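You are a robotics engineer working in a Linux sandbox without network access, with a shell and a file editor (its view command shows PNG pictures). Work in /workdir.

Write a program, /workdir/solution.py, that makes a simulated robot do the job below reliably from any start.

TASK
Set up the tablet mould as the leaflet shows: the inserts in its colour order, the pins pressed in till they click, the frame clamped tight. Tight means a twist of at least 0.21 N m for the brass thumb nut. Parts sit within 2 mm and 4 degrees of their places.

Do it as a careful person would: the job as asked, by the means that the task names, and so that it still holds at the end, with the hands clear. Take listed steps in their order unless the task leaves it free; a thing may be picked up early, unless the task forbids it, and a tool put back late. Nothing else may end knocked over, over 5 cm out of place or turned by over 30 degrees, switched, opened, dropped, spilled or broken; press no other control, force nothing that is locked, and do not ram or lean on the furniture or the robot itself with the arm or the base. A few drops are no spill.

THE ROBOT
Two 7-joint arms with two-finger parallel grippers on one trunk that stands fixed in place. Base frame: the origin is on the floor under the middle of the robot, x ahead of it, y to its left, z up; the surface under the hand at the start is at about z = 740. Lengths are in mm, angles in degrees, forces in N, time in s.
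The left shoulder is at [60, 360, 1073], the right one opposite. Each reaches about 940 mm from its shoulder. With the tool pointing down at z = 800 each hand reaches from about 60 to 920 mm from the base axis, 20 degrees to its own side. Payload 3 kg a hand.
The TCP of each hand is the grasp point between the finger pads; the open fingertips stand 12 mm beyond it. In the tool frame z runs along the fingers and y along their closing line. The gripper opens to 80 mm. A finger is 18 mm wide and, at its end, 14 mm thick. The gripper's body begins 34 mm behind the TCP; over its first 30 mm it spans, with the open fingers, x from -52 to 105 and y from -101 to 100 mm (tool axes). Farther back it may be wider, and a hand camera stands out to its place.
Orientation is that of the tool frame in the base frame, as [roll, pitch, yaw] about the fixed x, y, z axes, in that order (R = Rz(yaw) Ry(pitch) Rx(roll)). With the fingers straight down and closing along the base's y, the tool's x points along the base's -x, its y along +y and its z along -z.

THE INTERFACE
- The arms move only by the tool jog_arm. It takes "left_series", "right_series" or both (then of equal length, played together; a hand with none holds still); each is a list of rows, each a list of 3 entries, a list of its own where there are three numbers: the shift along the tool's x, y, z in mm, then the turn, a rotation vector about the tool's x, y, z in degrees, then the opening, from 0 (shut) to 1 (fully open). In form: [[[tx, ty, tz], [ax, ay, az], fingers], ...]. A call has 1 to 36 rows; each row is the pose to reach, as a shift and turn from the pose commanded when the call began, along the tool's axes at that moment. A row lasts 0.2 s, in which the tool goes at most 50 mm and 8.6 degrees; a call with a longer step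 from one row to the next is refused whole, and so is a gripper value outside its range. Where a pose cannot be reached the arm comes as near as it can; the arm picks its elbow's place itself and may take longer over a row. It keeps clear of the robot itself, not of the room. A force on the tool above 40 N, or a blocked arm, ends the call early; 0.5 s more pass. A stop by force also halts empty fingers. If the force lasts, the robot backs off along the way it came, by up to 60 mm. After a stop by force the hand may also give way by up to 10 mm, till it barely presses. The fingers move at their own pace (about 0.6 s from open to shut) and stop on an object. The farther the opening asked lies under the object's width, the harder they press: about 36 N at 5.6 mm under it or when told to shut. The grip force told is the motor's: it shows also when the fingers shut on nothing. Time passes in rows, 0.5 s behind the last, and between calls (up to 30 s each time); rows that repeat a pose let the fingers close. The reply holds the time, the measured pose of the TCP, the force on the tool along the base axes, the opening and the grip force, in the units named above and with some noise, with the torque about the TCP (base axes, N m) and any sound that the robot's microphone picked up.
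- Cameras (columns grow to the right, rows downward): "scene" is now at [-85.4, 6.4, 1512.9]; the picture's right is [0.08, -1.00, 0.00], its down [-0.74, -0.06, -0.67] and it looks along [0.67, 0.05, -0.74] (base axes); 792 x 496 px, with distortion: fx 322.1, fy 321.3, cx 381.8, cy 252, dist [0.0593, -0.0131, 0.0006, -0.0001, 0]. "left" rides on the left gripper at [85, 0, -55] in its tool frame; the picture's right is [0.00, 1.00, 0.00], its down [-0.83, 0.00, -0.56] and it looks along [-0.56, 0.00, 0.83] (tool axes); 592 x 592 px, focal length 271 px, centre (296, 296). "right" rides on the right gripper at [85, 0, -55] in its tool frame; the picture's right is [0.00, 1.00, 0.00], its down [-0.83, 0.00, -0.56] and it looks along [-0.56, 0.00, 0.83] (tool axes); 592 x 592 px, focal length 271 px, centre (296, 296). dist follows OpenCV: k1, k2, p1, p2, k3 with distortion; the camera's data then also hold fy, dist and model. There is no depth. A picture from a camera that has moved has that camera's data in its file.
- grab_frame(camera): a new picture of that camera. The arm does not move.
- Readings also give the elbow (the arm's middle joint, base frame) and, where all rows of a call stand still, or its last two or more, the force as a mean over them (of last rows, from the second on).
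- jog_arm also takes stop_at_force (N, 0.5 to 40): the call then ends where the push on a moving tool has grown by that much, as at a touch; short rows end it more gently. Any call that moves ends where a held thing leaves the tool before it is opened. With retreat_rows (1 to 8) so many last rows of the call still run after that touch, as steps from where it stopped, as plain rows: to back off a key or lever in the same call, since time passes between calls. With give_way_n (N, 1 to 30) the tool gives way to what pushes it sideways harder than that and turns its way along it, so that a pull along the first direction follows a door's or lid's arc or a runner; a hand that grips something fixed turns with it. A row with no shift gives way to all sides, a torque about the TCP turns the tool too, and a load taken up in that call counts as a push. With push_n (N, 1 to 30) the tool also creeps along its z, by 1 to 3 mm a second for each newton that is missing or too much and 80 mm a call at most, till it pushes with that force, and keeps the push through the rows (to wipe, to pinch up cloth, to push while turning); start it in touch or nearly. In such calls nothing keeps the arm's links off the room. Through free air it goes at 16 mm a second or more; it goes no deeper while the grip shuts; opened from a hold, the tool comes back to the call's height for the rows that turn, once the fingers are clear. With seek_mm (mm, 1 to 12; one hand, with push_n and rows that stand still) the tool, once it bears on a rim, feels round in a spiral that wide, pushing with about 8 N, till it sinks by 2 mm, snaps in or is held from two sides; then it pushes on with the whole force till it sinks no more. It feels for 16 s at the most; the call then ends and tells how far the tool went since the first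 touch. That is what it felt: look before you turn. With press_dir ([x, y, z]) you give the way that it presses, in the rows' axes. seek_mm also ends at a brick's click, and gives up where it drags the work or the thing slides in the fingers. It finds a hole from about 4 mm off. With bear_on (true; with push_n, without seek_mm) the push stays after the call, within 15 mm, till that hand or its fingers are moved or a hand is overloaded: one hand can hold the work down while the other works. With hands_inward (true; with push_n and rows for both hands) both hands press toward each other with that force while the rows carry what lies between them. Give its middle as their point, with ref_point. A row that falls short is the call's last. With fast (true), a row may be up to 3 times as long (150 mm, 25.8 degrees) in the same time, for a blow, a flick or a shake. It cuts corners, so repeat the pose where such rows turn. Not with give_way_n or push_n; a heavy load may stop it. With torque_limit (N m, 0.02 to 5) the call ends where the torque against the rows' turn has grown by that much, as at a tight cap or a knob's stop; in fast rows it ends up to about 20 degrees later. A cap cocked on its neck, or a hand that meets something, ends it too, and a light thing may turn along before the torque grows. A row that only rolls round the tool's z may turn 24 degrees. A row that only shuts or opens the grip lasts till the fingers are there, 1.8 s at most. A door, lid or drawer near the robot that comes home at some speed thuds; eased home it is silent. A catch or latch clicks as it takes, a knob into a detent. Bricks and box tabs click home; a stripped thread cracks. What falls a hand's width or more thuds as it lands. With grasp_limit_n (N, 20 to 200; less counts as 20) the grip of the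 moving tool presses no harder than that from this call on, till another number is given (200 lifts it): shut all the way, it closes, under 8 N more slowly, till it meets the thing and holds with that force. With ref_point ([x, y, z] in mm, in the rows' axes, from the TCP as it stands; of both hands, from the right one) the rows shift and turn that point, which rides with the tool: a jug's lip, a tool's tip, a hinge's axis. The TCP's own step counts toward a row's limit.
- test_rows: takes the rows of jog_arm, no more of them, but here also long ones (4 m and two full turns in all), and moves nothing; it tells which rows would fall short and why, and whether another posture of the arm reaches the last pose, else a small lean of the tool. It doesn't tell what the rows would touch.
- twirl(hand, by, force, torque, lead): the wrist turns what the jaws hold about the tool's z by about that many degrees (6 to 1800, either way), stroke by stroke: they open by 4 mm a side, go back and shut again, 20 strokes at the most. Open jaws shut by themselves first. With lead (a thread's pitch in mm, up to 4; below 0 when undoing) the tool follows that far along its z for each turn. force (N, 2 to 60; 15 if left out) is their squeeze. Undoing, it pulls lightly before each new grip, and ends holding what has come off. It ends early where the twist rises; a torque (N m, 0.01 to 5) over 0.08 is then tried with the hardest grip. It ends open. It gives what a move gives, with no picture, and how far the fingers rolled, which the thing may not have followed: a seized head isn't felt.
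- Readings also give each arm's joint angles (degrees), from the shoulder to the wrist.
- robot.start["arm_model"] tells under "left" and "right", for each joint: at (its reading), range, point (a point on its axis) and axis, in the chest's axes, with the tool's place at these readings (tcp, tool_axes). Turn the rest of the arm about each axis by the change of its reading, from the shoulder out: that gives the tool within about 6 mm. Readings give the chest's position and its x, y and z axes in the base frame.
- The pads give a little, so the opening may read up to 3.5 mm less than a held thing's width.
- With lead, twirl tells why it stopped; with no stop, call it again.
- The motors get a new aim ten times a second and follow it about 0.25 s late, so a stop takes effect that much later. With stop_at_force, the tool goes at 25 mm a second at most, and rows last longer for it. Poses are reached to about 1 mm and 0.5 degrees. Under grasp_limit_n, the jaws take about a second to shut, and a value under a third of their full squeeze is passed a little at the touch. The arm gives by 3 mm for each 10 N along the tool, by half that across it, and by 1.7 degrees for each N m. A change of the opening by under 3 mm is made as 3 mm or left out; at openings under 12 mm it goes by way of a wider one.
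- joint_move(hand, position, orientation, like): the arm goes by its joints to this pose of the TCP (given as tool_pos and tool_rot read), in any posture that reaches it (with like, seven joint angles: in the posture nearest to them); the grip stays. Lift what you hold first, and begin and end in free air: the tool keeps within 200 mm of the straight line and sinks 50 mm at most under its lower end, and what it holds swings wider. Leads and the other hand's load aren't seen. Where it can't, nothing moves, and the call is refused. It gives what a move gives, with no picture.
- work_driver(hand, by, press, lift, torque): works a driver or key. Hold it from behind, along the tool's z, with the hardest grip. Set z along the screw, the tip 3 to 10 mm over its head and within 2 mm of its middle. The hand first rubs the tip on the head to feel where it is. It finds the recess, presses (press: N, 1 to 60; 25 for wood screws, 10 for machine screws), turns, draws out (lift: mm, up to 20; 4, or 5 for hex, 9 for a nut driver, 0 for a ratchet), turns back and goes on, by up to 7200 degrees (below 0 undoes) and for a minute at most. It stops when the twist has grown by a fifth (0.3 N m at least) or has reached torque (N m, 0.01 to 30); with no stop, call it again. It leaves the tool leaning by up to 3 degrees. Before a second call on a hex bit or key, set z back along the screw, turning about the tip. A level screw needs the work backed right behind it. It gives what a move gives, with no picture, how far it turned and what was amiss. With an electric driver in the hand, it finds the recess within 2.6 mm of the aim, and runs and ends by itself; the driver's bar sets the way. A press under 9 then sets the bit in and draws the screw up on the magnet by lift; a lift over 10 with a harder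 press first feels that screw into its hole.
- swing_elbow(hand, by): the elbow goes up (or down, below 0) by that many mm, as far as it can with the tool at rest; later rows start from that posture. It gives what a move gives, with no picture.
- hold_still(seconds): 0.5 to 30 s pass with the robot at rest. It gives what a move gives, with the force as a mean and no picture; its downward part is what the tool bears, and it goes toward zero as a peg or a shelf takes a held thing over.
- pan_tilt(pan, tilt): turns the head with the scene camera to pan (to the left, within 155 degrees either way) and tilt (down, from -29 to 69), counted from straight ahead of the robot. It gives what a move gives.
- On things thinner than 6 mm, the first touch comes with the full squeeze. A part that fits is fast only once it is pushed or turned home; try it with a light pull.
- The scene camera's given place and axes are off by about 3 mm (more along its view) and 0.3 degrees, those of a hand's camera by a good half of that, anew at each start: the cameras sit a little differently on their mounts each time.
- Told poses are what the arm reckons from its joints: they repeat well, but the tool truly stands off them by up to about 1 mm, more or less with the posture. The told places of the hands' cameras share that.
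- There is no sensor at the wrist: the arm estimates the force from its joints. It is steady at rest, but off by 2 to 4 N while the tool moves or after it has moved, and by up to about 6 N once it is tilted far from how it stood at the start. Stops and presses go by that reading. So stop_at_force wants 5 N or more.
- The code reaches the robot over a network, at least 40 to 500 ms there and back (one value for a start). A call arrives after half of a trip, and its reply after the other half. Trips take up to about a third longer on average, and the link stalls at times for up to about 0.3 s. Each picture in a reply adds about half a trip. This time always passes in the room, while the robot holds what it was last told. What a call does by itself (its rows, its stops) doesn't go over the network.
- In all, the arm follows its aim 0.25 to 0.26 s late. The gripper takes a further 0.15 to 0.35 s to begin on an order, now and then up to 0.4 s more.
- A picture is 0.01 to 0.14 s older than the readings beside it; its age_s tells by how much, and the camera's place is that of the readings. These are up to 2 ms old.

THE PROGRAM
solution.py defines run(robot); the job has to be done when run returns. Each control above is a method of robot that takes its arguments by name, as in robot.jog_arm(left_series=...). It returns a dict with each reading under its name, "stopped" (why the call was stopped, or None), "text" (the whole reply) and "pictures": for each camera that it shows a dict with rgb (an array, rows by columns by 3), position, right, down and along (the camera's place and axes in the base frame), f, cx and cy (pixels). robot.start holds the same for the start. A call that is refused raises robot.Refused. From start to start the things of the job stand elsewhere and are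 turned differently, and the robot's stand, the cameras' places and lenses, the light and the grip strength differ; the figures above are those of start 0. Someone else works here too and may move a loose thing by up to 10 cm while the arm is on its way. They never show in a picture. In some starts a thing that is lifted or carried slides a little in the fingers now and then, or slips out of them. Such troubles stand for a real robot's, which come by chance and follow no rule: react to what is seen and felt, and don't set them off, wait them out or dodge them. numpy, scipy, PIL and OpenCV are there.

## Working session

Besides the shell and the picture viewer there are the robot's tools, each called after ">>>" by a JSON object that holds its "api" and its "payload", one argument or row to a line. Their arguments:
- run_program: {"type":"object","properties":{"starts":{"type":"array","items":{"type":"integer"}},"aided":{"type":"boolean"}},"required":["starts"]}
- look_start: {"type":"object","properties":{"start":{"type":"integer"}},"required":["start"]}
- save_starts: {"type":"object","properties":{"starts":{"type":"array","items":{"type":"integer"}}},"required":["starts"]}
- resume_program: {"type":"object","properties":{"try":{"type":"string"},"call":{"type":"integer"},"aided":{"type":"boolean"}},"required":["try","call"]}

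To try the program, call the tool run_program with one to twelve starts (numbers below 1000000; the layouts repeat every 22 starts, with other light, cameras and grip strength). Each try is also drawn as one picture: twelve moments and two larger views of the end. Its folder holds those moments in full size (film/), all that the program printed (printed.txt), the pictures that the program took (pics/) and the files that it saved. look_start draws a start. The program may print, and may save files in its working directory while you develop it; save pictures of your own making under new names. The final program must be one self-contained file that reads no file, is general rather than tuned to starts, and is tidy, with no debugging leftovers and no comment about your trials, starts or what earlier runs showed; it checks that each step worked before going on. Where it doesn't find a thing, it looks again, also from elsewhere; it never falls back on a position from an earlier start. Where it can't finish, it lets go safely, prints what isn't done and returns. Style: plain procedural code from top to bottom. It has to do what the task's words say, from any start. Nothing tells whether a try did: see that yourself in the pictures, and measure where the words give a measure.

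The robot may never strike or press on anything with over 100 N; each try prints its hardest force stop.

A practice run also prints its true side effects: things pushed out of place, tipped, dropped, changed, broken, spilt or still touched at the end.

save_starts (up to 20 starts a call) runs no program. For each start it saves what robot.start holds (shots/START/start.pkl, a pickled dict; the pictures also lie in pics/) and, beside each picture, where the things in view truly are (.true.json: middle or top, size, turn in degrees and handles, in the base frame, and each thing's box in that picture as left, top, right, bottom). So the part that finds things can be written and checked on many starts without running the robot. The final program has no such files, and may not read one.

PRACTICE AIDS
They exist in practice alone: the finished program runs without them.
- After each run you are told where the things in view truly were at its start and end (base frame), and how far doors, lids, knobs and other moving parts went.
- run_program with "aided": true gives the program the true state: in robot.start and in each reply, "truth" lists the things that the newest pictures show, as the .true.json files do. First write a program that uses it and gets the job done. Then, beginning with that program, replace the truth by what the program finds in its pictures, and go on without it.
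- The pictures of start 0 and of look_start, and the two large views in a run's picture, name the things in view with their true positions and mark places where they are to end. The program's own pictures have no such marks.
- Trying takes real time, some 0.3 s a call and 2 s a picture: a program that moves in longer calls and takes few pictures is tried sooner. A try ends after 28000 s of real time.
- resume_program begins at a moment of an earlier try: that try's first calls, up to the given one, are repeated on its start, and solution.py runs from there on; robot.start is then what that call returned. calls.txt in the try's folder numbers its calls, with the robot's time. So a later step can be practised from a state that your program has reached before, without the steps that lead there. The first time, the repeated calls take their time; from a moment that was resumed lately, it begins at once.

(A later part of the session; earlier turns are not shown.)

View /workdir/a.png

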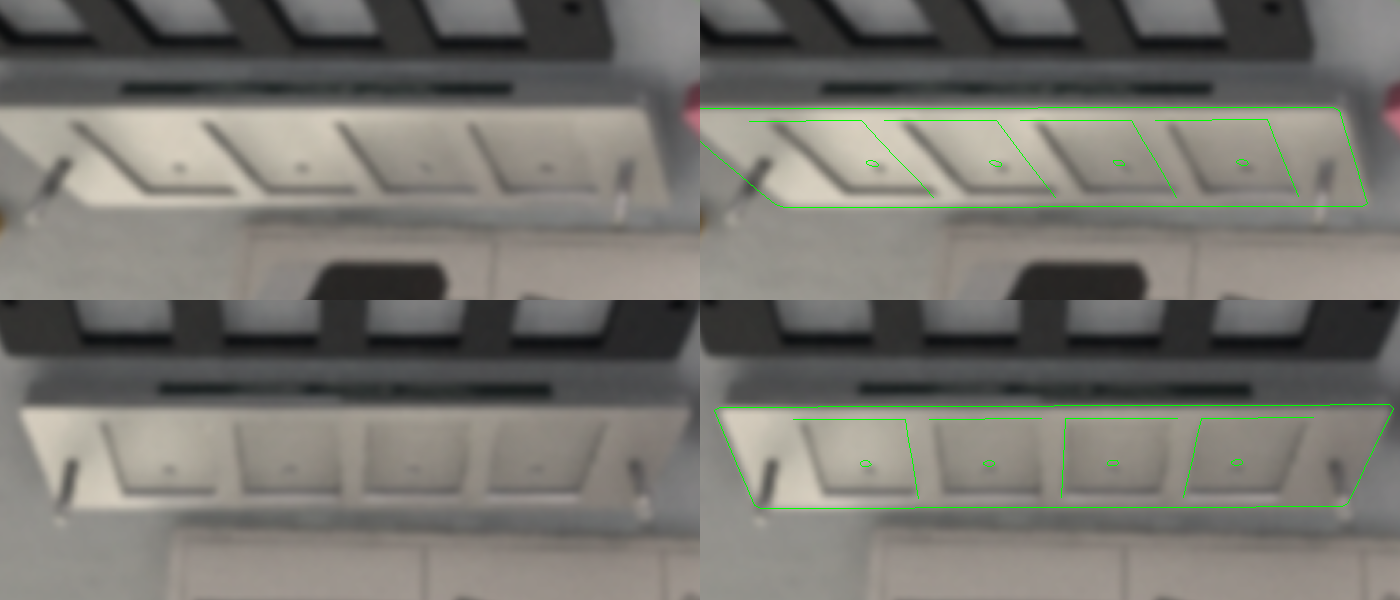

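```bash
cd /workdir; ls; ls dev; wc -l dev/p*.py dev/dbg.py; cat dev/p1.py
```

```text
a.png
all.txt
b.png
dev
m0.png
m1.png
pics
runs
shots
solution.py
start0
build.sh
data.py
dbg.py
e1.py
e2.py
e3.py
e4.py
e5.py
e6.py
e7.py
geo.py
lg.sh
lib0.py
mont.py
p1.py
p2.py
p3.py
p4.py
p5.py
rep.py
s1.py
  446 dev/p1.py
  160 dev/p2.py
  349 dev/p3.py
  300 dev/p4.py
  441 dev/p5.py
   93 dev/dbg.py
 1789 total
"""Set up the tablet mould: inserts, core pins, clamp frame, thumb nuts.

Lengths are in mm and angles in degrees. A thing is a dict with its kind, its
centre p and its axes R in the base frame. Things are found by fitting their
outlines to the pictures of the hand cameras.
"""
import heapq
import itertools

import cv2
import numpy as np

TABLE = 740.0
UP = np.array([0.0, 0.0, 1.0])
SIDE = {'left': 1, 'right': -1}
OTHER = {'left': 'right', 'right': 'left'}
# Hue and saturation against a grey table.
TINT = {'red': (8, 0.6), 'pink': (-9, 0.36), 'blue': (206, 0.36), 'green': (109, 0.3),
        'purple': (273, 0.25), 'brass': (41, 0.5), 'wood': (31, 0.36)}
COLOURS = ('pink', 'blue', 'green', 'purple')

# Length, width and height. The x axis of an insert or the carrier points to the pin holes,
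# that of a pin from its head to its tip.
SIZE = {'carrier': (99, 335, 22), 'frame': (86, 326, 10), 'block': (45, 160, 20),
        'insert': (74, 52, 18), 'nut': (28, 28, 16), 'pin': (52, 15, 15)}
POCKETS = (102, 34, -34, -102)
POCKET_DEPTH = 8
HOLE = 18
STUDS = (152, -152)
# Heights above the middle of the carrier.
STUD_TOP = 44
PIN_SEAT = 21

# The camera on a hand, in the tool frame.
CAMERA = np.array([85.0, 0.0, -55.0])
CAMERA_PITCH = 34.1

state = {}


# ---------------------------------------------------------------- geometry

def matrix(vector):
    return cv2.Rodrigues(np.radians(np.array(vector, float)))[0]


def rotvec(R):
    return np.degrees(cv2.Rodrigues(R)[0][:, 0])


def turn(axis, angle):
    return matrix([angle * (name == axis) for name in 'xyz'])


def swing_onto(a, b):
    """The shortest turn from one direction to another, as a rotation vector."""
    axis = np.cross(a, b)
    return axis / max(norm(axis), 1e-9) * np.degrees(np.arctan2(norm(axis), np.dot(a, b)))


def norm(v):
    return np.linalg.norm(v, axis=-1)


def heading(v):
    return np.degrees(np.arctan2(v[1], v[0]))


def wrap(angle):
    return (angle + 180) % 360 - 180


def grid(*axes):
    return np.stack(np.meshgrid(*axes, indexing='ij'), -1).astype(float)


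def points(thing, local):
    return thing['p'] + np.asarray(local, float) @ thing['R'].T


def lying(kind, xy, yaw, colour=None):
    """A thing that lies flat on the table."""
    return {'kind': kind, 'colour': colour, 'R': turn('z', yaw),
            'p': np.array([xy[0], xy[1], TABLE + SIZE[kind][2] / 2])}


def oblong(length, width, y=0.0, corner=0.0):
    """Corners of a rectangle, anticlockwise, with points along its sides."""
    a, b = length / 2, width / 2
    ends = np.array([[a, corner - b], [a, b - corner], [a - corner, b], [corner - a, b],
                     [-a, b - corner], [-a, corner - b], [corner - a, -b], [a - corner, -b]])
    sides = [np.linspace(p, q, int(np.ceil(norm(q - p) / 20)), endpoint=False)
             for p, q in zip(ends, np.roll(ends, -1, 0))]
    return np.vstack(sides) + [0, y]


def ring(radius, count, x=0.0, y=0.0):
    angle = (np.arange(count) + 0.5) * 2 * np.pi / count
    return np.stack([x + radius * np.cos(angle), y + radius * np.sin(angle)], -1)


def level(loop, z):
    return np.column_stack([loop, np.broadcast_to(z, len(loop))])


def prism(loop, low, high):
    return np.vstack([level(loop, low), level(loop, high)])


OUTLINE = {'carrier': oblong(99.5, 335, corner=3), 'frame': oblong(86, 326, corner=3),
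           'block': oblong(45, 160, corner=2), 'insert': oblong(74, 52, corner=1.5),
           'nut': ring(13.6, 20)}
WINDOWS = [oblong(66.5, 46, y)[::-1] for y in POCKETS]
RIMS = [oblong(77.5, 56, y)[::-1] for y in POCKETS]
PIN_HEAD = prism(ring(7.5, 20), -26, -12)[:, [2, 0, 1]]
PIN_STEM = ((-10, 13, 4.5), (15, 25, 3.0))
PIN_TIP = 26
NUT_COLLAR = 4
# Edges of one open finger pad as the hand's camera sees them, in the tool frame.
PAD = np.array([[[9.1, 48.5, 9.1], [9.1, 41, 9.1]], [[-8.3, 39.7, -1], [-8.3, 39.7, -5]],
                [[-8.3, 41, -5.8], [-8.3, 47, -5.8]], [[9.1, 49.1, -4.4], [9.1, 49.1, 8]]])
PADS = np.vstack([PAD, PAD[:, ::-1] * [1, -1, 1]])


# ---------------------------------------------------------------- pictures

def project(view, P):
    d = (P - view['C']) @ view['M'].T
    return view['c'] + view['f'] * d[..., :2] / np.maximum(d[..., 2:], 1.0)


def rays(view, uv):
    d = (np.asarray(uv, float) - view['c']) / view['f']
    return np.concatenate([d, np.ones_like(d[..., :1])], -1) @ view['M']


def on_plane(view, uv, z):
    d = rays(view, uv)
    return view['C'] + d * (z - view['C'][2]) / np.minimum(d[..., 2:], -0.01)


def sample(image, uv):
    """Values of an image at a list or a table of pixels; 0 outside."""
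    table = np.atleast_2d(np.clip(uv[..., 0], -9, 9999)), np.atleast_2d(np.clip(uv[..., 1], -9, 9999))
    values = cv2.remap(image, table[0].astype(np.float32), table[1].astype(np.float32), cv2.INTER_LINEAR)
    return values.reshape(uv.shape[:-1] + image.shape[2:])


def hide(view, solid):
    hull = cv2.convexHull(np.clip(project(view, solid), -5000, 5000).astype(np.int32))
    cv2.fillConvexPoly(view['free'], hull, 0)
    cv2.polylines(view['free'], [hull], True, 0, 5)


def make_view(picture, hand, p, R, opening):
    """A picture with its camera, balanced to a grey table, and the pixels that the hand leaves free."""
    image = cv2.GaussianBlur(picture['rgb'].astype(np.float32), (0, 0), 0.8)
    view = {'hand': hand, 'p': p, 'R': R, 'f': picture['f'], 'channels': {},
            'c': np.array([picture['cx'], picture['cy']]) - 0.5,
            'C': p + R @ (CAMERA + state['mount'].get(hand, 0)),
            'M': (R @ turn('y', -CAMERA_PITCH) @ turn('z', 90)).T,
            'free': np.zeros(image.shape[:2], np.float32)}
    view['free'][4:500, 4:-4] = 1
    for side in (1, -1):
        for y, z in (((-1, 15), (-10, 10)), ((5, 21), (-20, 0)), ((7, 28), (-40, -18))):
            hide(view, points(view, grid((-11, 11), side * (opening / 2 + np.array(y)), z).reshape(-1, 3)))
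    if hand not in state['gain']:
        state['gain'][hand] = 128 / table_colour(view, image)
    view['image'] = image * state['gain'][hand].astype(np.float32)
    return view


def table_colour(view, image):
    """The most common grey in the working area."""
    uv = project(view, grid(np.arange(520, 800, 5), np.arange(-400, 400, 5), [TABLE]).reshape(-1, 3))
    rgb = sample(image, uv)[sample(view['free'], uv) > 0.9]
    rgb = rgb[(np.ptp(rgb, axis=1) < 0.25 * rgb.max(1)) & (rgb.max(1) > 60)]
    warmth = np.log(rgb[:, 0] / rgb[:, 2])
    mode = np.percentile(warmth, 30)
    for _ in range(5):
        near = abs(warmth - mode) < 0.025
        mode = warmth[near].mean()
    return np.median(rgb[near], 0)


def channel(view, name):
    """How light or dark each pixel is, or how strongly it shows a named colour."""
    if name not in view['channels']:
        r, g, b = cv2.split(view['image'])
        if name in TINT:
            hue, saturation = TINT[name]
            chroma = (r - (g + b) / 2 + 0.866j * (g - b)) * np.exp(-1j * np.radians(hue)) / saturation
            values = np.maximum(chroma.real - 1.5 * abs(chroma.imag), 0) * 6 / np.sqrt(view['image'].max(2) + 15)
        else:
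            values = (r + g + b) / (-3 if name == 'dark' else 3)
        view['channels'][name] = values.astype(np.float32)
    return view['channels'][name]


def coloured(view, name, share):
    """Mask of the pixels that have at least this share of a colour's saturation."""
    return (channel(view, name) > share * 6 * np.sqrt(view['image'].max(2) + 15)) & (view['free'] > 0)


def blobs(mask, least=6):
    count, labels, stats, _ = cv2.connectedComponentsWithStats(mask.astype(np.uint8))
    return [np.argwhere(labels == k)[:, ::-1].astype(float) for k in range(1, count) if stats[k, 4] >= least]


# ---------------------------------------------------------------- outlines and their fit

def closed(loop):
    return loop, np.roll(loop, -1, 0)


def hull_edges(view, solid):
    order = cv2.convexHull(project(view, solid).astype(np.float32), clockwise=True, returnPoints=False)
    return closed(solid[order[:, 0]])


def wall_edges(thing, view, loop):
    """Silhouette of upright walls: the foot of those that face the camera, the top of the others."""
    a, b = closed(loop)
    along, eye = b - a, ((view['C'] - thing['p']) @ thing['R'])[:2] - a
    z = np.sign(along[:, 0] * eye[:, 1] - along[:, 1] * eye[:, 0]) * SIZE[thing['kind']][2] / 2
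    return points(thing, level(a, z)), points(thing, level(b, z))


def pin_axes(pin, view):
    side = np.cross(view['C'] - pin['p'], pin['R'][:, 0])
    return pin['R'][:, 0], side / norm(side)


def stem_slant(pin, view):
    """The angle between a pin's axis and the streaks of light on its stem, and how clear they are."""
    axis, side = pin_axes(pin, view)
    slant, clear = 0.0, 1.0
    for start, end, radius in PIN_STEM:
        at = grid(np.arange(start, end, 0.5), np.arange(-radius - 1, radius + 1.1, 0.5))
        uv = project(view, pin['p'] + at @ np.array([axis, side]))
        along, across = np.gradient(sample(channel(view, 'light'), uv))
        seen = (sample(view['free'], uv) > 0.9) & (sample(channel(view, 'red'), uv) < 8)
        weight = seen * across / (np.hypot(along, across) + 4) * (abs(along) < 0.6 * abs(across) + 1)
        slant, clear = slant - (weight * along).sum(), clear + (weight * across).sum()
    return np.degrees(slant / clear), clear


def edges(thing, view):
    """The edges that a thing shows: (starts, ends), channel, whether the channel falls outward."""
    kind = thing['kind']
    if kind == 'pad':
        return [((points(thing, PADS[:, 0]), points(thing, PADS[:, 1])), 'dark', True)]
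    if kind == 'pin':
        axis, side = pin_axes(thing, view)
        lines = np.array([[thing['p'] + axis * s + side * r * sign for s in (a, b)]
                          for a, b, r in PIN_STEM for sign in (1, -1)])
        return [(hull_edges(view, points(thing, PIN_HEAD)), 'red', True),
                ((lines[:, 0], lines[:, 1]), 'light', False)]
    top = SIZE[kind][2] / 2
    if kind == 'frame':
        return [(wall_edges(thing, view, loop), 'dark', True) for loop in [OUTLINE[kind]] + WINDOWS]
    if kind == 'nut':
        return [(hull_edges(view, points(thing, prism(OUTLINE[kind], NUT_COLLAR - top, top))), 'brass', True)]
    if kind != 'carrier':
        shape = prism(OUTLINE[kind], -top, top) * thing.get('squash', 1)
        return [(hull_edges(view, points(thing, shape)), thing['colour'], True)]
    if thing['framed']:
        frame = frame_seat(thing)
        A, B = wall_edges(frame, view, OUTLINE['frame'])
        upper = A[:, 2] > frame['p'][2]
        found = [((A[upper], B[upper]), 'dark', True)]
        found += [(wall_edges(frame, view, WINDOWS[k])[::-1], colour, True) for k, colour in thing['filled'].items()]
        studs = [prism(ring(4, 12, 0, y), STUD_TOP - 12, STUD_TOP) for k, y in enumerate(STUDS) if k not in thing['nuts']]
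        return found + [(hull_edges(view, points(thing, stud)), 'light', True) for stud in studs]
    found = [(closed(points(thing, level(OUTLINE[kind], top))), 'light', True)]
    for k, y in enumerate(POCKETS):
        if k in thing['filled']:
            shape = prism(OUTLINE['insert'] + [0, y], top - 2, top - POCKET_DEPTH + SIZE['insert'][2])
            found.append((hull_edges(view, points(thing, shape)), thing['filled'][k], True))
        else:
            A, B = wall_edges(thing, view, RIMS[k])
            upper = A[:, 2] > thing['p'][2]
            hole = level(ring(3.1, 12, HOLE, y), top - POCKET_DEPTH - 1.5)
            found += [((A[upper], B[upper]), 'light', False), (closed(points(thing, hole)), 'dark', True)]
    return found


def behind(parts, view, P):
    """Which points are hidden by one of these parts without belonging to it."""
    hidden = np.zeros(len(P), bool)
    for part in parts:
        half = np.array(SIZE[part['kind']]) / 2 + 0.5
        eye, ends = (view['C'] - part['p']) @ part['R'], (P - part['p']) @ part['R']
        t = (np.array([[-half], [half]]) - eye) / (ends - eye + 1e-9)
        hidden |= (t.min(0).max(1) < np.minimum(t.max(0).min(1), 1)) & (abs(ends) > half).any(1)
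    return hidden


def probe(thing, view, reach, rough=True):
    """Points on the visible edges, their normals in the picture, and the contrast across them."""
    steps = np.arange(-reach - 1, reach + 1.01, 0.5)
    found, parts = [], seated_parts(thing) if thing['kind'] == 'carrier' else []
    for (A, B), name, signed in edges(thing, view):
        if not (signed or rough):
            continue
        along = project(view, B) - project(view, A)
        length = np.clip(norm(along), 1e-6, 90)
        ends = np.cumsum(length)
        at = np.arange(1, length.sum(), 2.5)
        k = np.searchsorted(ends, at)
        P = B[k] + (A - B)[k] * ((ends[k] - at) / length[k])[:, None]
        shown = ~behind(parts, view, P)
        P, k = P[shown], k[shown]
        if len(P) == 0:
            continue
        normal = along[k, ::-1] * [-1, 1] / np.maximum(norm(along[k]), 1e-6)[:, None]
        across = project(view, P)[:, None] + steps[:, None] * normal[:, None]
        seen = sample(view['free'], across).min(1) > 0.9
        values = sample(channel(view, name), across)
        fall = (values[:, :-4] - values[:, 4:]) / (16 if name == 'light' else 32)
        found.append((P[seen], normal[seen], (fall if signed else abs(fall))[seen], seen))
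    return [np.concatenate(part) for part in zip(*found)] if found else None


def match(thing, views):
    """Share of a thing's visible outline that the pictures confirm; 0 if little of it is in view."""
    hits = []
    for view in views:
        found = probe(thing, view, 0.5)
        if found and (found[3].mean() > 0.3 or found[3].sum() > 150):
            hits.append(np.clip(found[2].max(1), 0, 1))
    return np.concatenate(hits).mean() if hits else 0.0


FLAT = (50, 50, 0.3, 0.05, 0.05, 50)


def fit(thing, views, slack=FLAT, reaches=(8, 6, 4, 3, 2, 2)):
    """Move a thing onto its edges in the pictures.

    slack tells how far it may be off along and about its own axes, reaches how many pixels
    away each round looks for the edges.
    """
    thing, moved = dict(thing), np.zeros(6)
    stiffness = np.diag(1 / np.array(slack, float) ** 2)
    for reach in reaches:
        H, g = stiffness.copy(), -stiffness @ moved
        for view in views:
            if thing['kind'] == 'pin':
                slant, clear = stem_slant(thing, view)
                J = np.append(np.zeros(3), np.cross(*pin_axes(thing, view)) @ thing['R'])
                H += np.outer(J, J) * clear / 8000
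                g += J * slant * clear / 8000
            found = probe(thing, view, reach, rough=thing['kind'] != 'pin')
            if not found or len(found[0]) == 0:
                continue
            P, normal, fall, _ = found
            offsets = np.arange(-reach, reach + 0.01, 0.5)
            weights = np.maximum(fall * np.exp(-0.5 * (offsets / reach) ** 2), 1e-6)
            best = offsets[weights.argmax(1)]
            weights = np.maximum(fall, 1e-6) ** 3 * (abs(offsets - best[:, None]) <= 1)
            gap = weights @ offsets / weights.sum(1)
            trust = np.clip(fall.max(1), 0, 1) ** 2 / (1 + (2 * gap / reach) ** 2) ** 2 / 4
            d = (P - view['C']) @ view['M'].T
            pull = np.column_stack([normal, -(normal * d[:, :2]).sum(1) / d[:, 2]]) * view['f'] / d[:, 2:]
            pull = pull @ view['M'] @ thing['R']
            J = np.hstack([pull, np.radians(np.cross((P - thing['p']) @ thing['R'], pull))])
            H += J.T @ (J * trust[:, None])
            g += J.T @ (gap * trust)
        step = np.linalg.solve(H, g)
        moved += step
        thing['p'] = thing['p'] + thing['R'] @ step[:3]
        thing['R'] = thing['R'] @ matrix(step[3:])
    thing['match'] = match(thing, views)
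    return thing


def best_of(things):
    return max(things, key=lambda thing: thing['match'], default=None)


def scan(thing, view, yaws, size=256, cell=3.0):
    """The likeliest places of a large thing around where it is given, by correlating edge directions."""
    z = thing['p'][2] + SIZE[thing['kind']][2] / 2
    span = (np.arange(size) - size // 2) * cell
    uv = project(view, grid(thing['p'][0] + span, thing['p'][1] + span, [z])[:, :, 0])
    free = cv2.erode(sample(view['free'], uv), np.ones((3, 3))) > 0.9
    if thing['kind'] == 'carrier' and not thing['framed']:
        free &= cv2.erode(sample(channel(view, 'light'), uv), np.ones((5, 5))) > 55
    spectra, places = {}, []
    for yaw in yaws:
        total = 0
        turned = dict(thing, R=turn('z', yaw))
        kernels = {}
        for (A, B), name, signed in edges(turned, view):
            a, b = ((on_plane(view, project(view, P), z) - thing['p'])[:, :2] / cell for P in (A, B))
            at = np.round(np.linspace(a, b, 8, endpoint=False)).astype(int) % size
            along = (b - a) @ [1, 1j]
            inward = 1j * along / np.maximum(abs(along), 1e-6)
            kernel = kernels.setdefault((name, signed), np.zeros((size, size), complex))
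            np.add.at(kernel, (at[..., 0], at[..., 1]), abs(along) * inward ** (2 - signed))
        for (name, signed), kernel in kernels.items():
            if (name, signed) not in spectra:
                dx, dy = np.gradient(cv2.GaussianBlur(sample(channel(view, name), uv), (0, 0), 0.7))
                slope = (dx + 1j * dy) / (np.hypot(dx, dy) + 4) * free
                spectra[name, signed] = np.fft.fft2(slope ** (2 - signed))
            total = total + spectra[name, signed] * np.conj(np.fft.fft2(kernel))
        score = np.fft.ifft2(total).real
        i, j = np.unravel_index(score.argmax(), score.shape)
        places.append((score[i, j], dict(turned, p=thing['p'] + [span[i], span[j], 0])))
    return [place for _, place in sorted(places, key=lambda pair: -pair[0])[:4]]


# ---------------------------------------------------------------- where the parts belong

def insert_seat(carrier, k, colour):
    height = SIZE['carrier'][2] / 2 + SIZE['insert'][2] / 2 - POCKET_DEPTH
    return {'kind': 'insert', 'colour': colour, 'R': carrier['R'], 'p': points(carrier, [0, POCKETS[k], height])}


def frame_seat(carrier):
    height = SIZE['carrier'][2] / 2 + SIZE['insert'][2] - POCKET_DEPTH + SIZE['frame'][2] / 2
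    return {'kind': 'frame', 'colour': None, 'R': carrier['R'], 'p': points(carrier, [0, 0, height])}


def pin_seat(carrier, k):
    return {'kind': 'pin', 'colour': 'red', 'R': carrier['R'] @ turn('y', 90),
            'p': points(carrier, [HOLE, POCKETS[k], PIN_SEAT])}


def nut_seat(carrier, k, gap=0):
    height = (SIZE['frame'][2] + SIZE['nut'][2]) / 2 + gap
    return {'kind': 'nut', 'colour': 'brass', 'R': carrier['R'], 'p': points(frame_seat(carrier), [0, STUDS[k], height])}


def stud_top(carrier, k):
    return points(carrier, [0, STUDS[k], STUD_TOP])


def mount_error(view):
    """How far the camera sits off its told place, judged by the open finger pads."""
    view = dict(view, free=np.ones_like(view['free']))
    pads = {'kind': 'pad', 'p': view['p'], 'R': view['R']}
    starts = [dict(pads, p=points(pads, [x, y, x])) for x in (-2.5, 0, 2.5) for y in (-2.5, 0, 2.5)]
    pads = best_of(fit(start, [view], (4, 4, 4, 1e-3, 1e-3, 1e-3), (8, 6, 4, 3, 2, 2)) for start in starts)
    return (view['p'] - pads['p']) @ view['R'], pads['match']
```

```bash
cd /workdir; cat dev/p2.py
```

```text
# ---------------------------------------------------------------- finding things

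SURE = {'carrier': 0.55, 'frame': 0.55, 'block': 0.5, 'insert': 0.42, 'nut': 0.5, 'pin': 0.64}


def sure(thing):
    return thing is not None and thing['match'] > SURE[thing['kind']]


def spots(view, colour, share, z):
    """Patches of a colour: their pixels, their place at height z and their apparent area in mm2."""
    found = []
    for blob in blobs(coloured(view, colour, share)):
        middle = blob.mean(0)
        ray, p = rays(view, middle), on_plane(view, middle, z)
        if ray[2] < -0.25 * norm(ray) and 330 < p[0] < 1080 and abs(p[1]) < 640:
            found.append((blob, p, len(blob) * (norm(p - view['C']) / view['f']) ** 2 / norm(ray) ** 3))
    return found


def blob_hue(view, blob):
    r, g, b = sample(view['image'], blob).mean(0)
    return heading([r - (g + b) / 2, 0.866 * (g - b)])


def distinct(things, spacing, place=lambda thing: thing['p']):
    """The best matches among those that stand for the same thing."""
    kept = []
    for thing in sorted(things, key=lambda thing: -thing['match']):
        if all(norm(place(thing) - place(other)) > spacing for other in kept):
            kept.append(thing)
    return kept


def find_large(thing, views):
    """The carrier, the frame or the pin block, anywhere around the place given."""
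    found = []
    for view in views:
        for place in scan(thing, view, np.arange(-90, 90, 3) + heading(thing['R'][:, 0])):
            found.append(fit(place, [view]))
    if thing['kind'] == 'carrier' and not thing['filled']:
        found += [dict(place, R=place['R'] @ turn('z', 180)) for place in found]
    found = [dict(place, match=match(place, views)) for place in found]
    return fit(best_of(found), views, reaches=(5, 3, 2, 2))


def come_to_rest(thing, views, rises):
    """Fit a thing seen in the first view: flat on the table or, if that is clearly better, on top of something."""
    yaws, tilt = (range(0, 180, 30), 12) if thing['kind'] == 'insert' else ((0,), 1)
    found = []
    for rise in (0,) + rises:
        p = on_plane(views[0], project(views[0], thing['p']), thing['p'][2] + rise)
        start = best_of(fit(dict(thing, p=p, R=turn('z', yaw)), views[:1], reaches=(10, 6, 4, 2)) for yaw in yaws)
        if not found:
            found.append(fit(start, views, reaches=(4, 3, 2)))
            if found[0]['match'] > 0.85:
                break
        found.append(fit(start, views, (8, 8, 8, tilt, tilt, tilt), (8, 6, 6, 4, 3, 2)))
    best = best_of(found)
    raised = norm(best['R'][:2, 2]) > 0.06 or best['p'][2] > thing['p'][2] + 6
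    return best if raised and best['match'] > found[0]['match'] + 0.1 else found[0]


def find_inserts(views, colour):
    found = []
    for view in views:
        for blob, p, area in spots(view, colour, 0.5, TABLE + 12):
            if 1200 < area < 9000:
                others = [other for other in views if other is not view]
                found.append(come_to_rest(lying('insert', p, 0, colour), [view] + others, (11, 22, 33)))
    return distinct(found, 40)


def hole_lead(insert, views):
    """Positive if the insert's pin hole shows at its +x end, negative if at the other."""
    depth = {HOLE: [0], -HOLE: [0]}
    for view, x in itertools.product(views, depth):
        inside, around = (project(view, points(insert, level(loop, z)))
                          for loop, z in ((ring(1.2, 6, x), -7), (ring(6.5, 12, x), -5)))
        if sample(view['free'], around).min() > 0.9:
            tint = channel(view, insert['colour'])
            depth[x].append(1 - sample(tint, inside).mean() / max(np.percentile(sample(tint, around), 30), 1))
    return max(depth[HOLE]) - max(depth[-HOLE])


def find_nuts(views):
    found = []
    for view in views:
        for blob, p, area in spots(view, 'brass', 0.7, TABLE + 11):
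            if 180 < area < 1500 and blob_hue(view, blob) > 35.5:
                others = [other for other in views if other is not view]
                found.append(come_to_rest(lying('nut', p, 0, 'brass'), [view] + others, (10, 21, 32, 42)))
    return distinct(found, 20)


def pin_at(head, yaw, slope):
    R = turn('z', yaw) @ turn('y', -slope)
    return {'kind': 'pin', 'colour': 'red', 'R': R, 'p': head + 19 * R[:, 0]}


def head_of(pin):
    return points(pin, [-19, 0, 0])


def head_rays(view):
    """Lines of sight to the red pin heads; a patch large enough for two gives three."""
    found = []
    for blob, p, area in spots(view, 'red', 0.55, TABLE + 8):
        if 50 < area < 750 and blob_hue(view, blob) > 3:
            middle = blob.mean(0)
            found.append(middle)
            if area > 330:
                along = (blob - middle) @ np.linalg.svd(blob - middle, full_matrices=False)[2][0]
                found += [blob[along > 0].mean(0), blob[along <= 0].mean(0)]
    return [ray / norm(ray) for ray in (rays(view, uv) for uv in found)]


def find_pins(views, near=None):
    """Lying pins; with near, only those within 90 mm of that place."""
    sights = [(view['C'], ray) for view in views for ray in head_rays(view)]
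    heads = []
    for (c1, d1), (c2, d2) in itertools.combinations(sights, 2):
        if norm(c1 - c2) > 20 and norm(np.cross(d1, d2)) > 0.15:
            t = np.linalg.lstsq(np.column_stack([d1, -d2]), c2 - c1, rcond=None)[0]
            a, b = c1 + t[0] * d1, c2 + t[1] * d2
            if norm(a - b) < 3 + 0.008 * t.max() and TABLE + 1 < (a + b)[2] / 2 < TABLE + 45:
                heads.append((a + b) / 2)
    heads += [c + d * (TABLE + 8 - c[2]) / d[2] for c, d in sights]
    found, tried = [], []
    for head in heads:
        if any(norm(head - other) < 6 for other in tried) or (near is not None and norm(head - near) > 90):
            continue
        tried.append(head)
        starts = [pin_at(head, yaw, slope) for yaw in range(0, 360, 8) for slope in (-6.5, 9)]
        starts = sorted(starts, key=lambda pin: -match(pin, views))[:4]
        found.append(best_of(fit(pin, views, (5, 5, 5, 1, 8, 20), (4, 3, 2, 2)) for pin in starts))
    return distinct(found, 11, head_of)


def read_order(view, carrier):
    """The colours from left to right in the leaflet's pictures of the filled mould."""
    marks = []
    for colour in COLOURS:
        for blob in blobs(coloured(view, colour, 0.42), 12):
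            ray = rays(view, blob.mean(0))
            p = view['C'] + ray * (carrier['p'][0] + 150 - view['C'][0]) / max(ray[0], 0.01)
            if p[2] > TABLE + 5 and abs(p[1] - carrier['p'][1]) < 300 and len(blob) < 2500:
                marks.append((colour, blob.mean(0), len(blob), p[1]))
    votes = {}
    for row in itertools.product(*([mark for mark in marks if mark[0] == colour] for colour in COLOURS)):
        row = sorted(row, key=lambda mark: -mark[3])
        steps, sizes = np.diff([mark[1] for mark in row], axis=0), np.array([mark[2] for mark in row])
        pitch = norm(steps.mean(0))
        if (norm(steps - steps.mean(0)).max() < 0.25 * pitch and pitch < 3 * np.sqrt(sizes.mean())
                and sizes.max() < 2.5 * sizes.min()):
            order = tuple(mark[0] for mark in row)
            votes[order] = votes.get(order, 0) + sizes.sum()
    return max(votes, key=votes.get, default=None)
```

```bash
cd /workdir; cat dev/p3.py
```

```text
# ---------------------------------------------------------------- room for the hands

MAP_CORNER = np.array([300, -700])
MAP_SIZE = (900, 1400)
SHOULDER = np.array([60, 360, 1073])
DOWN = np.diag([-1.0, 1.0, -1.0])
# Palm, the box on its back, the camera and the wrist, in the tool frame.
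HAND_BODY = np.vstack([part.reshape(-1, 3) for part in (
    grid((-22, -8, 8, 22), np.linspace(-100, 100, 15), (-35, -100)),
    grid((-52, -40), (-25, -8, 8, 25), (-42, -80)),
    grid((40, 56, 73, 85, 97, 109), (-20, -7, 7, 20), (-45, -83)),
    prism(ring(65, 16), -230, -150))])


def map_surroundings(views, things):
    """Heights of what is not part of the job, and where the table is.

    Standing leaflets show as paper that no picture sees through; they rise from their front edge.
    """
    cells = grid(*(start + 2 + np.arange(0, size, 4) for start, size in zip(MAP_CORNER, MAP_SIZE)), [TABLE])[:, :, 0]
    bare = np.zeros(cells.shape[:2], bool)
    paper, clutter = ~bare, ~bare
    for view in views:
        image = cv2.GaussianBlur(view['image'], (0, 0), 1.2)
        uv = project(view, cells)
        rgb, seen = sample(image, uv), sample(view['free'], uv) > 0.9
        warmth = (rgb[..., 0] - rgb[..., 2]) / (rgb[..., 0] + rgb[..., 2] + 1)
        grey = np.ptp(rgb, axis=2) < 0.2 * rgb.max(2)
        bare |= seen & grey & (warmth < 0.03)
        paper &= ~seen | (grey & (warmth > 0.03))
        uv = project(view, cells + 10 * UP)
        rgb = sample(image, uv)
        clutter &= (sample(view['free'], uv) < 0.9) | (np.ptp(rgb, axis=2) > 0.25 * rgb.max(2))
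    carrier = next(thing for thing in things if thing['kind'] == 'carrier')
    paper &= (cells[..., 0] > carrier['p'][0]) & (abs((cells - carrier['p']) @ carrier['R'])[..., :2] > (55, 175)).any(2)
    paper = cv2.morphologyEx(paper.astype(np.uint8), cv2.MORPH_OPEN, np.ones((13, 13)))
    behind = np.maximum.accumulate(cv2.dilate(paper, np.ones((5, 1))))
    heights = np.minimum(12 * np.cumsum(behind, 0), 275).astype(np.float32)
    known = np.array([(head_of(thing) if thing['kind'] == 'pin' else thing['p'])[:2] for thing in things])
    for blob in blobs(clutter.T & (heights.T == 0), 25):
        if len(blob) < 250 and norm(MAP_CORNER + 4 * blob[:, None] - known).min() > 12:
            heights[tuple(blob.astype(int).T)] = 22
    table = cv2.morphologyEx(cv2.morphologyEx(bare.astype(np.uint8), cv2.MORPH_OPEN, np.ones((7, 7))),
                             cv2.MORPH_CLOSE, np.ones((31, 31)))
    state['surroundings'], state['table'] = (np.kron(layer, np.ones((4, 4), np.float32))
                                             for layer in (heights + TABLE, table))


def seated_parts(carrier):
    """What the carrier holds."""
    parts = [insert_seat(carrier, k, colour) for k, colour in carrier['filled'].items()]
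    parts += [pin_seat(carrier, k) for k in carrier['pinned']]
    parts += [frame_seat(carrier)] * carrier['framed']
    return parts + [nut_seat(carrier, k, 4) for k in carrier['nuts']]


def solid(thing):
    """Points that span a thing."""
    if thing['kind'] == 'pin':
        return points(thing, np.vstack([PIN_HEAD, prism(ring(4.5, 6), 14, PIN_TIP)[:, [2, 0, 1]]]))
    top = SIZE[thing['kind']][2] / 2
    return points(thing, prism(OUTLINE[thing['kind']], -top, top))


def height_map(without=None):
    """Heights on a 1 mm grid: as they are, and spread by 8 mm for the bulky parts of the hand."""
    carrier = state['carrier']
    shapes = [(stud_top(carrier, k)[2], [ring(4.5, 8, *stud_top(carrier, k)[:2])]) for k in range(2)]
    for thing in [carrier] + seated_parts(carrier) + [thing for thing in state['loose'] if thing is not without]:
        if thing['kind'] == 'pin':
            for first, last, radius in ((-26, -19, 7.5), (-19, -12, 7.5), (-12, 1, 4.5), (1, 14, 4.5), (14, 26, 3)):
                part = points(thing, prism(ring(radius, 12), first, last)[:, [2, 0, 1]])
                shapes.append((part[:, 2].max(), [cv2.convexHull(part[:, :2].astype(np.float32))[:, 0]]))
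        elif thing['kind'] == 'frame':
            shapes.append((solid(thing)[:, 2].max(),
                           [points(thing, level(loop, 0))[:, :2] for loop in [OUTLINE['frame']] + WINDOWS]))
        else:
            part = solid(thing)
            shapes.append((part[:, 2].max(), [cv2.convexHull(part[:, :2].astype(np.float32))[:, 0]]))
    heights = np.zeros(MAP_SIZE, np.float32)
    for z, loops in sorted(shapes, key=lambda shape: shape[0]):
        cv2.fillPoly(heights, [np.round(16 * (loop - MAP_CORNER)[:, ::-1]).astype(np.int32) for loop in loops],
                     float(z), shift=4)
    heights = np.maximum(heights, state['surroundings'])
    return heights, cv2.dilate(heights, np.ones((17, 17)))


def headroom(heights, P):
    """How far the lowest of these points stays above what lies under it."""
    cell = np.clip(np.round(P[:, :2] - MAP_CORNER).astype(int), 0, np.array(MAP_SIZE) - 1)
    return (P[:, 2] - heights[cell[:, 0], cell[:, 1]]).min()


def finger_room(room, p, R, width, opening, margin):
    """Headroom of the fingers, grown by a margin, on their way from an opening down to a width."""
    inner, outer = width / 2 + 1, opening / 2 + margin
    across = np.linspace(-9 - margin, 9 + margin, 7)
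    finger = np.vstack([grid(across, np.linspace(inner, outer + 14, 9), [12]).reshape(-1, 3),
                        grid(across, [inner, outer + 8, outer + 16], [-6]).reshape(-1, 3),
                        grid(across, [outer + 21], [-20]).reshape(-1, 3)])
    return headroom(room[0], p + np.vstack([finger, finger * [1, -1, 1]]) @ R.T)


def body_clear(room, p, R):
    return headroom(room[1], p + HAND_BODY @ R.T) > 6


def attitude(yaw, lean=0, roll=0):
    """Fingers down. At yaw 0 the camera is on the robot's side; a positive lean lowers it."""
    return turn('z', yaw) @ DOWN @ turn('y', -lean) @ turn('x', roll)


def tilt_and_yaw(R):
    tilt = swing_onto(-UP, R[:, 2])
    return tilt, heading((matrix(-tilt) @ R @ DOWN)[:, 0])


def from_shoulder(hand, p):
    return p - SHOULDER * [1, SIDE[hand], 1]


def wrist_middle(hand, p, R):
    """The yaw at which the last joint stands in the middle of its range."""
    return heading(from_shoulder(hand, p - 210 * R[:, 2])) - 45 * SIDE[hand]


def spare_reach(hand, p, R):
    arm = from_shoulder(hand, p - 210 * R[:, 2])
    along = arm @ R[:, 2]
    return 719 - np.hypot(along, norm(arm - along * R[:, 2]) - 88)


def strain(hand, p, R):
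    """0 for an easy pose, more near the arm's limits, inf beyond them."""
    reach = spare_reach(hand, p, R)
    roll = abs(wrap(tilt_and_yaw(R)[1] - wrist_middle(hand, p, R)))
    if reach < 4 or roll > 157:
        return np.inf
    return max(0, 30 - reach) / 3 + max(0, roll - 135) / 4 + roll / 100


# ---------------------------------------------------------------- moving

TRANSIT = 860.0
EXACT = 0.62


def command(control, **arguments):
    state['reply'] = getattr(state['robot'], control)(**arguments)
    return state['reply']


def pose(hand):
    roll, pitch, yaw = state['reply'][hand + '_tool_rot']
    return np.array(state['reply'][hand + '_tool_pos'], float), turn('z', yaw) @ turn('y', pitch) @ turn('x', roll)


def way(hand, goals, step=45.0, swing=7.5):
    """Poses from the present one through the goals, turning the way that the wrist allows."""
    p0, R0 = pose(hand)
    tilt0, yaw0 = tilt_and_yaw(R0)
    wrist = wrist_middle(hand, p0, R0) + SIDE[hand] * (state['reply'][hand + '_joint angles'][6] + 45)
    yaw0 = wrist + wrap(yaw0 - wrist)
    poses = []
    for p1, R1 in goals:
        tilt1, yaw1 = tilt_and_yaw(R1)
        middle = wrist_middle(hand, p1, R1)
        yaw1 = yaw0 + wrap(yaw1 - yaw0) if abs(wrap(yaw1 - yaw0)) < 15 else middle + wrap(yaw1 - middle)
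        count = int(np.ceil(max(norm(p1 - p0) / step, np.hypot(norm(tilt1 - tilt0), yaw1 - yaw0) / swing, 1)))
        poses += [(p0 + (p1 - p0) * t, matrix(tilt0 + (tilt1 - tilt0) * t) @ attitude(yaw0 + (yaw1 - yaw0) * t))
                  for t in np.arange(1, count + 1) / count]
        p0, tilt0, yaw0 = p1, tilt1, yaw1
    return poses


def series(hand, poses):
    """Rows for these poses, in whole steps of the arm's resolution: 1 mm and half a degree."""
    p0, R0 = pose(hand)
    return {hand + '_series': [[(np.round(p - p0) @ R0).tolist(), (np.round(2 * rotvec(R @ R0.T)) / 2 @ R0).tolist(),
                                state['opening'][hand] / 80] for p, R in poses]}


def in_reach(hand, *goals):
    reply = state['robot'].test_rows(**series(hand, way(hand, goals, 200, 40)))
    return 'fall short' not in reply['text']


def follow(hand, poses, **options):
    """Go through the poses; tells whether no stop came between."""
    poses = poses + poses[-1:]
    for first in range(0, len(poses), 36):
        if command('jog_arm', **series(hand, poses[first:first + 36]), **options)['stopped']:
            return False
    return True


def move(hand, *goals, step=45.0, within=3.0):
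    """Go through the goals in free air and come to rest at the last."""
    p, R = goals[-1]
    for _ in range(3):
        if not follow(hand, way(hand, goals, step)):
            raise RuntimeError(f"the {hand} hand was stopped: {state['reply']['stopped']}")
        miss = max(abs(pose(hand)[0] - p).max(), 2 * abs(rotvec(R @ pose(hand)[1].T)).max())
        if miss < within:
            return
        goals = goals[-1:]
    if miss > 3:
        raise RuntimeError(f'the {hand} hand falls short')


def at_height(p, z):
    return np.array([p[0], p[1], z])


def rise(hand, z=TRANSIT):
    p, R = pose(hand)
    if p[2] < z - 2:
        move(hand, (at_height(p, z), R), step=25, within=12)


def travel(hand, p, R):
    """Go up, across and down to a pose, drawing back from tall things on the way."""
    room = height_map()
    p0, R0 = pose(hand)
    first, last = at_height(p0, max(p0[2], TRANSIT)), at_height(p, max(p[2], TRANSIT))
    load = state['held'].get(hand)
    body = np.vstack([HAND_BODY, grid([0], (-50, 0, 50), [12])[0, :, 0]] + ([solid(load)] if load else []))
    for back in (0, 50, 100, 150, 220):
        across = [(first, R0), (first - [back, 0, 0], R0), (last - [back, 0, 0], R), (last, R)]
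        if back == 0:
            across = across[::3]
        poses = [(q, S) for q, S in way(hand, across, 20) if min(norm((q - p0)[:2]), norm((q - p)[:2])) > 15
                 or min(norm(rotvec(S.T @ R0)), norm(rotvec(S.T @ R))) > 5]
        if all(headroom(room[1], q + body @ S.T) > 5 and spare_reach(hand, q, S) > 0 for q, S in poses):
            break
    goals = across[int(p0[2] > TRANSIT - 2):]
    move(hand, *goals, *([(p, R)] if p[2] < TRANSIT else []))


def park(hand):
    p = np.array([400.0, 500 * SIDE[hand], 940])
    if norm(pose(hand)[0] - p) > 20:
        travel(hand, p, attitude(0))


def unwind(hand):
    """Bring an arm whose shoulder has wound up back to the posture of the start."""
    joints = state['reply'][hand + '_joint angles']
    if max(abs(joints[0]), abs(joints[2])) < 80:
        return
    park(hand)
    try:
        command('joint_move', hand=hand, position=list(state['reply'][hand + '_tool_pos']), orientation=[180, 0, 180],
                like=list(state['robot'].start[hand + '_joint angles']))
    except state['robot'].Refused as trouble:
        print(f'The {hand} arm keeps its posture: {trouble}')


def lower(hand, p, R, force=10):
    """Come down gently; tells whether the hand got there without meeting anything."""
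    near = way(hand, [(p + 8 * UP, R)], 5) if pose(hand)[0][2] > p[2] + 9 else []
    last = [(p + z * UP, R) for z in np.arange(min(6, pose(hand)[0][2] - p[2] - 2), 0, -2)]
    return follow(hand, near + last + [(p, R)], stop_at_force=force) or pose(hand)[0][2] < p[2] + 1.5


def set_fingers(hand, opening):
    """Open or shut the fingers; gives the width at which they stand."""
    state['opening'][hand] = float(np.clip(opening, 0, 80))
    return command('jog_arm', **series(hand, [pose(hand)]))[hand + '_gripper_width']


def push_down(hand, force, rows=6, **options):
    """Press straight down. Gives the height reached and what was heard."""
    down = (-UP @ pose(hand)[1]).tolist()
    reply = command('jog_arm', **series(hand, [pose(hand)] * rows), push_n=force, press_dir=down, **options)
    return pose(hand)[0][2], str(reply.get('heard', ''))


# ---------------------------------------------------------------- looking

def held_thing(hand):
    """What a hand holds, in the base frame."""
    p, R = pose(hand)
    thing = state['held'][hand]
    return dict(thing, p=p + R @ thing['p'], R=R @ thing['R'])


def hold(hand, thing):
    p, R = pose(hand)
    state['held'][hand] = dict(thing, p=(thing['p'] - p) @ R, R=R.T @ thing['R'])


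def look(hand):
    picture = state['robot'].grab_frame(camera=hand)['pictures'][hand]
    return make_view(picture, hand, *pose(hand), state['reply'][hand + '_gripper_width'])


def masked(view, things):
    """The view without the pixels that these things cover."""
    view = dict(view, free=view['free'].copy())
    for thing in things:
        hide(view, solid(thing))
    return view


def hide_fingers(view, hand):
    """The view without the pixels that the other hand's fingertips cover."""
    p, R = pose(hand)
    inner = state['reply'][hand + '_gripper_width'] / 2
    for side in (1, -1):
        hide(view, p + grid((-9, 9), side * (inner + np.array([0, 14])), (-20, 12)).reshape(-1, 3) @ R.T)
    return view


def look_at(hand, target, swing=0, height=TRANSIT):
    """A close picture of a place, from as nearly above it as reach and room allow."""
    room = height_map()
    outward = from_shoulder(hand, target) * [1, 1, 0]
    R = attitude(heading(outward) / 2 + swing)
    for back in range(0, 400, 15):
        p = at_height(target - 15 * R[:, 0] - back * outward / norm(outward), height)
        if spare_reach(hand, p, R) > 15 and body_clear(room, p, R) and finger_room(room, p, R, 0, 80, 8) > 10:
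            break
    if hand not in state['held']:
        state['opening'][hand] = 80
    travel(hand, p, R)
    return look(hand)


def nearest_hand(p):
    return min(SIDE, key=lambda hand: norm(from_shoulder(hand, p)))


def overview(shift):
    """Pictures of the whole table from both hands, taken above the leaflets."""
    views = []
    for hand in SIDE:
        rise(hand)
    for stops in (((430, 420), (430, -120)), ((450, 130), (470, -370))):
        for hand in ('left', 'right')[::1 if stops[0][1] > 300 else -1]:
            x, y = stops[hand == 'right']
            if hand not in state['held']:
                state['opening'][hand] = 80
            move(hand, (np.array([x + shift[0], y + shift[1], 1010.0]), attitude(shift[2], 15)))
        for hand in SIDE:
            views.append(masked(look(hand), [held_thing(hand)] if hand in state['held'] else []))
    return views
```

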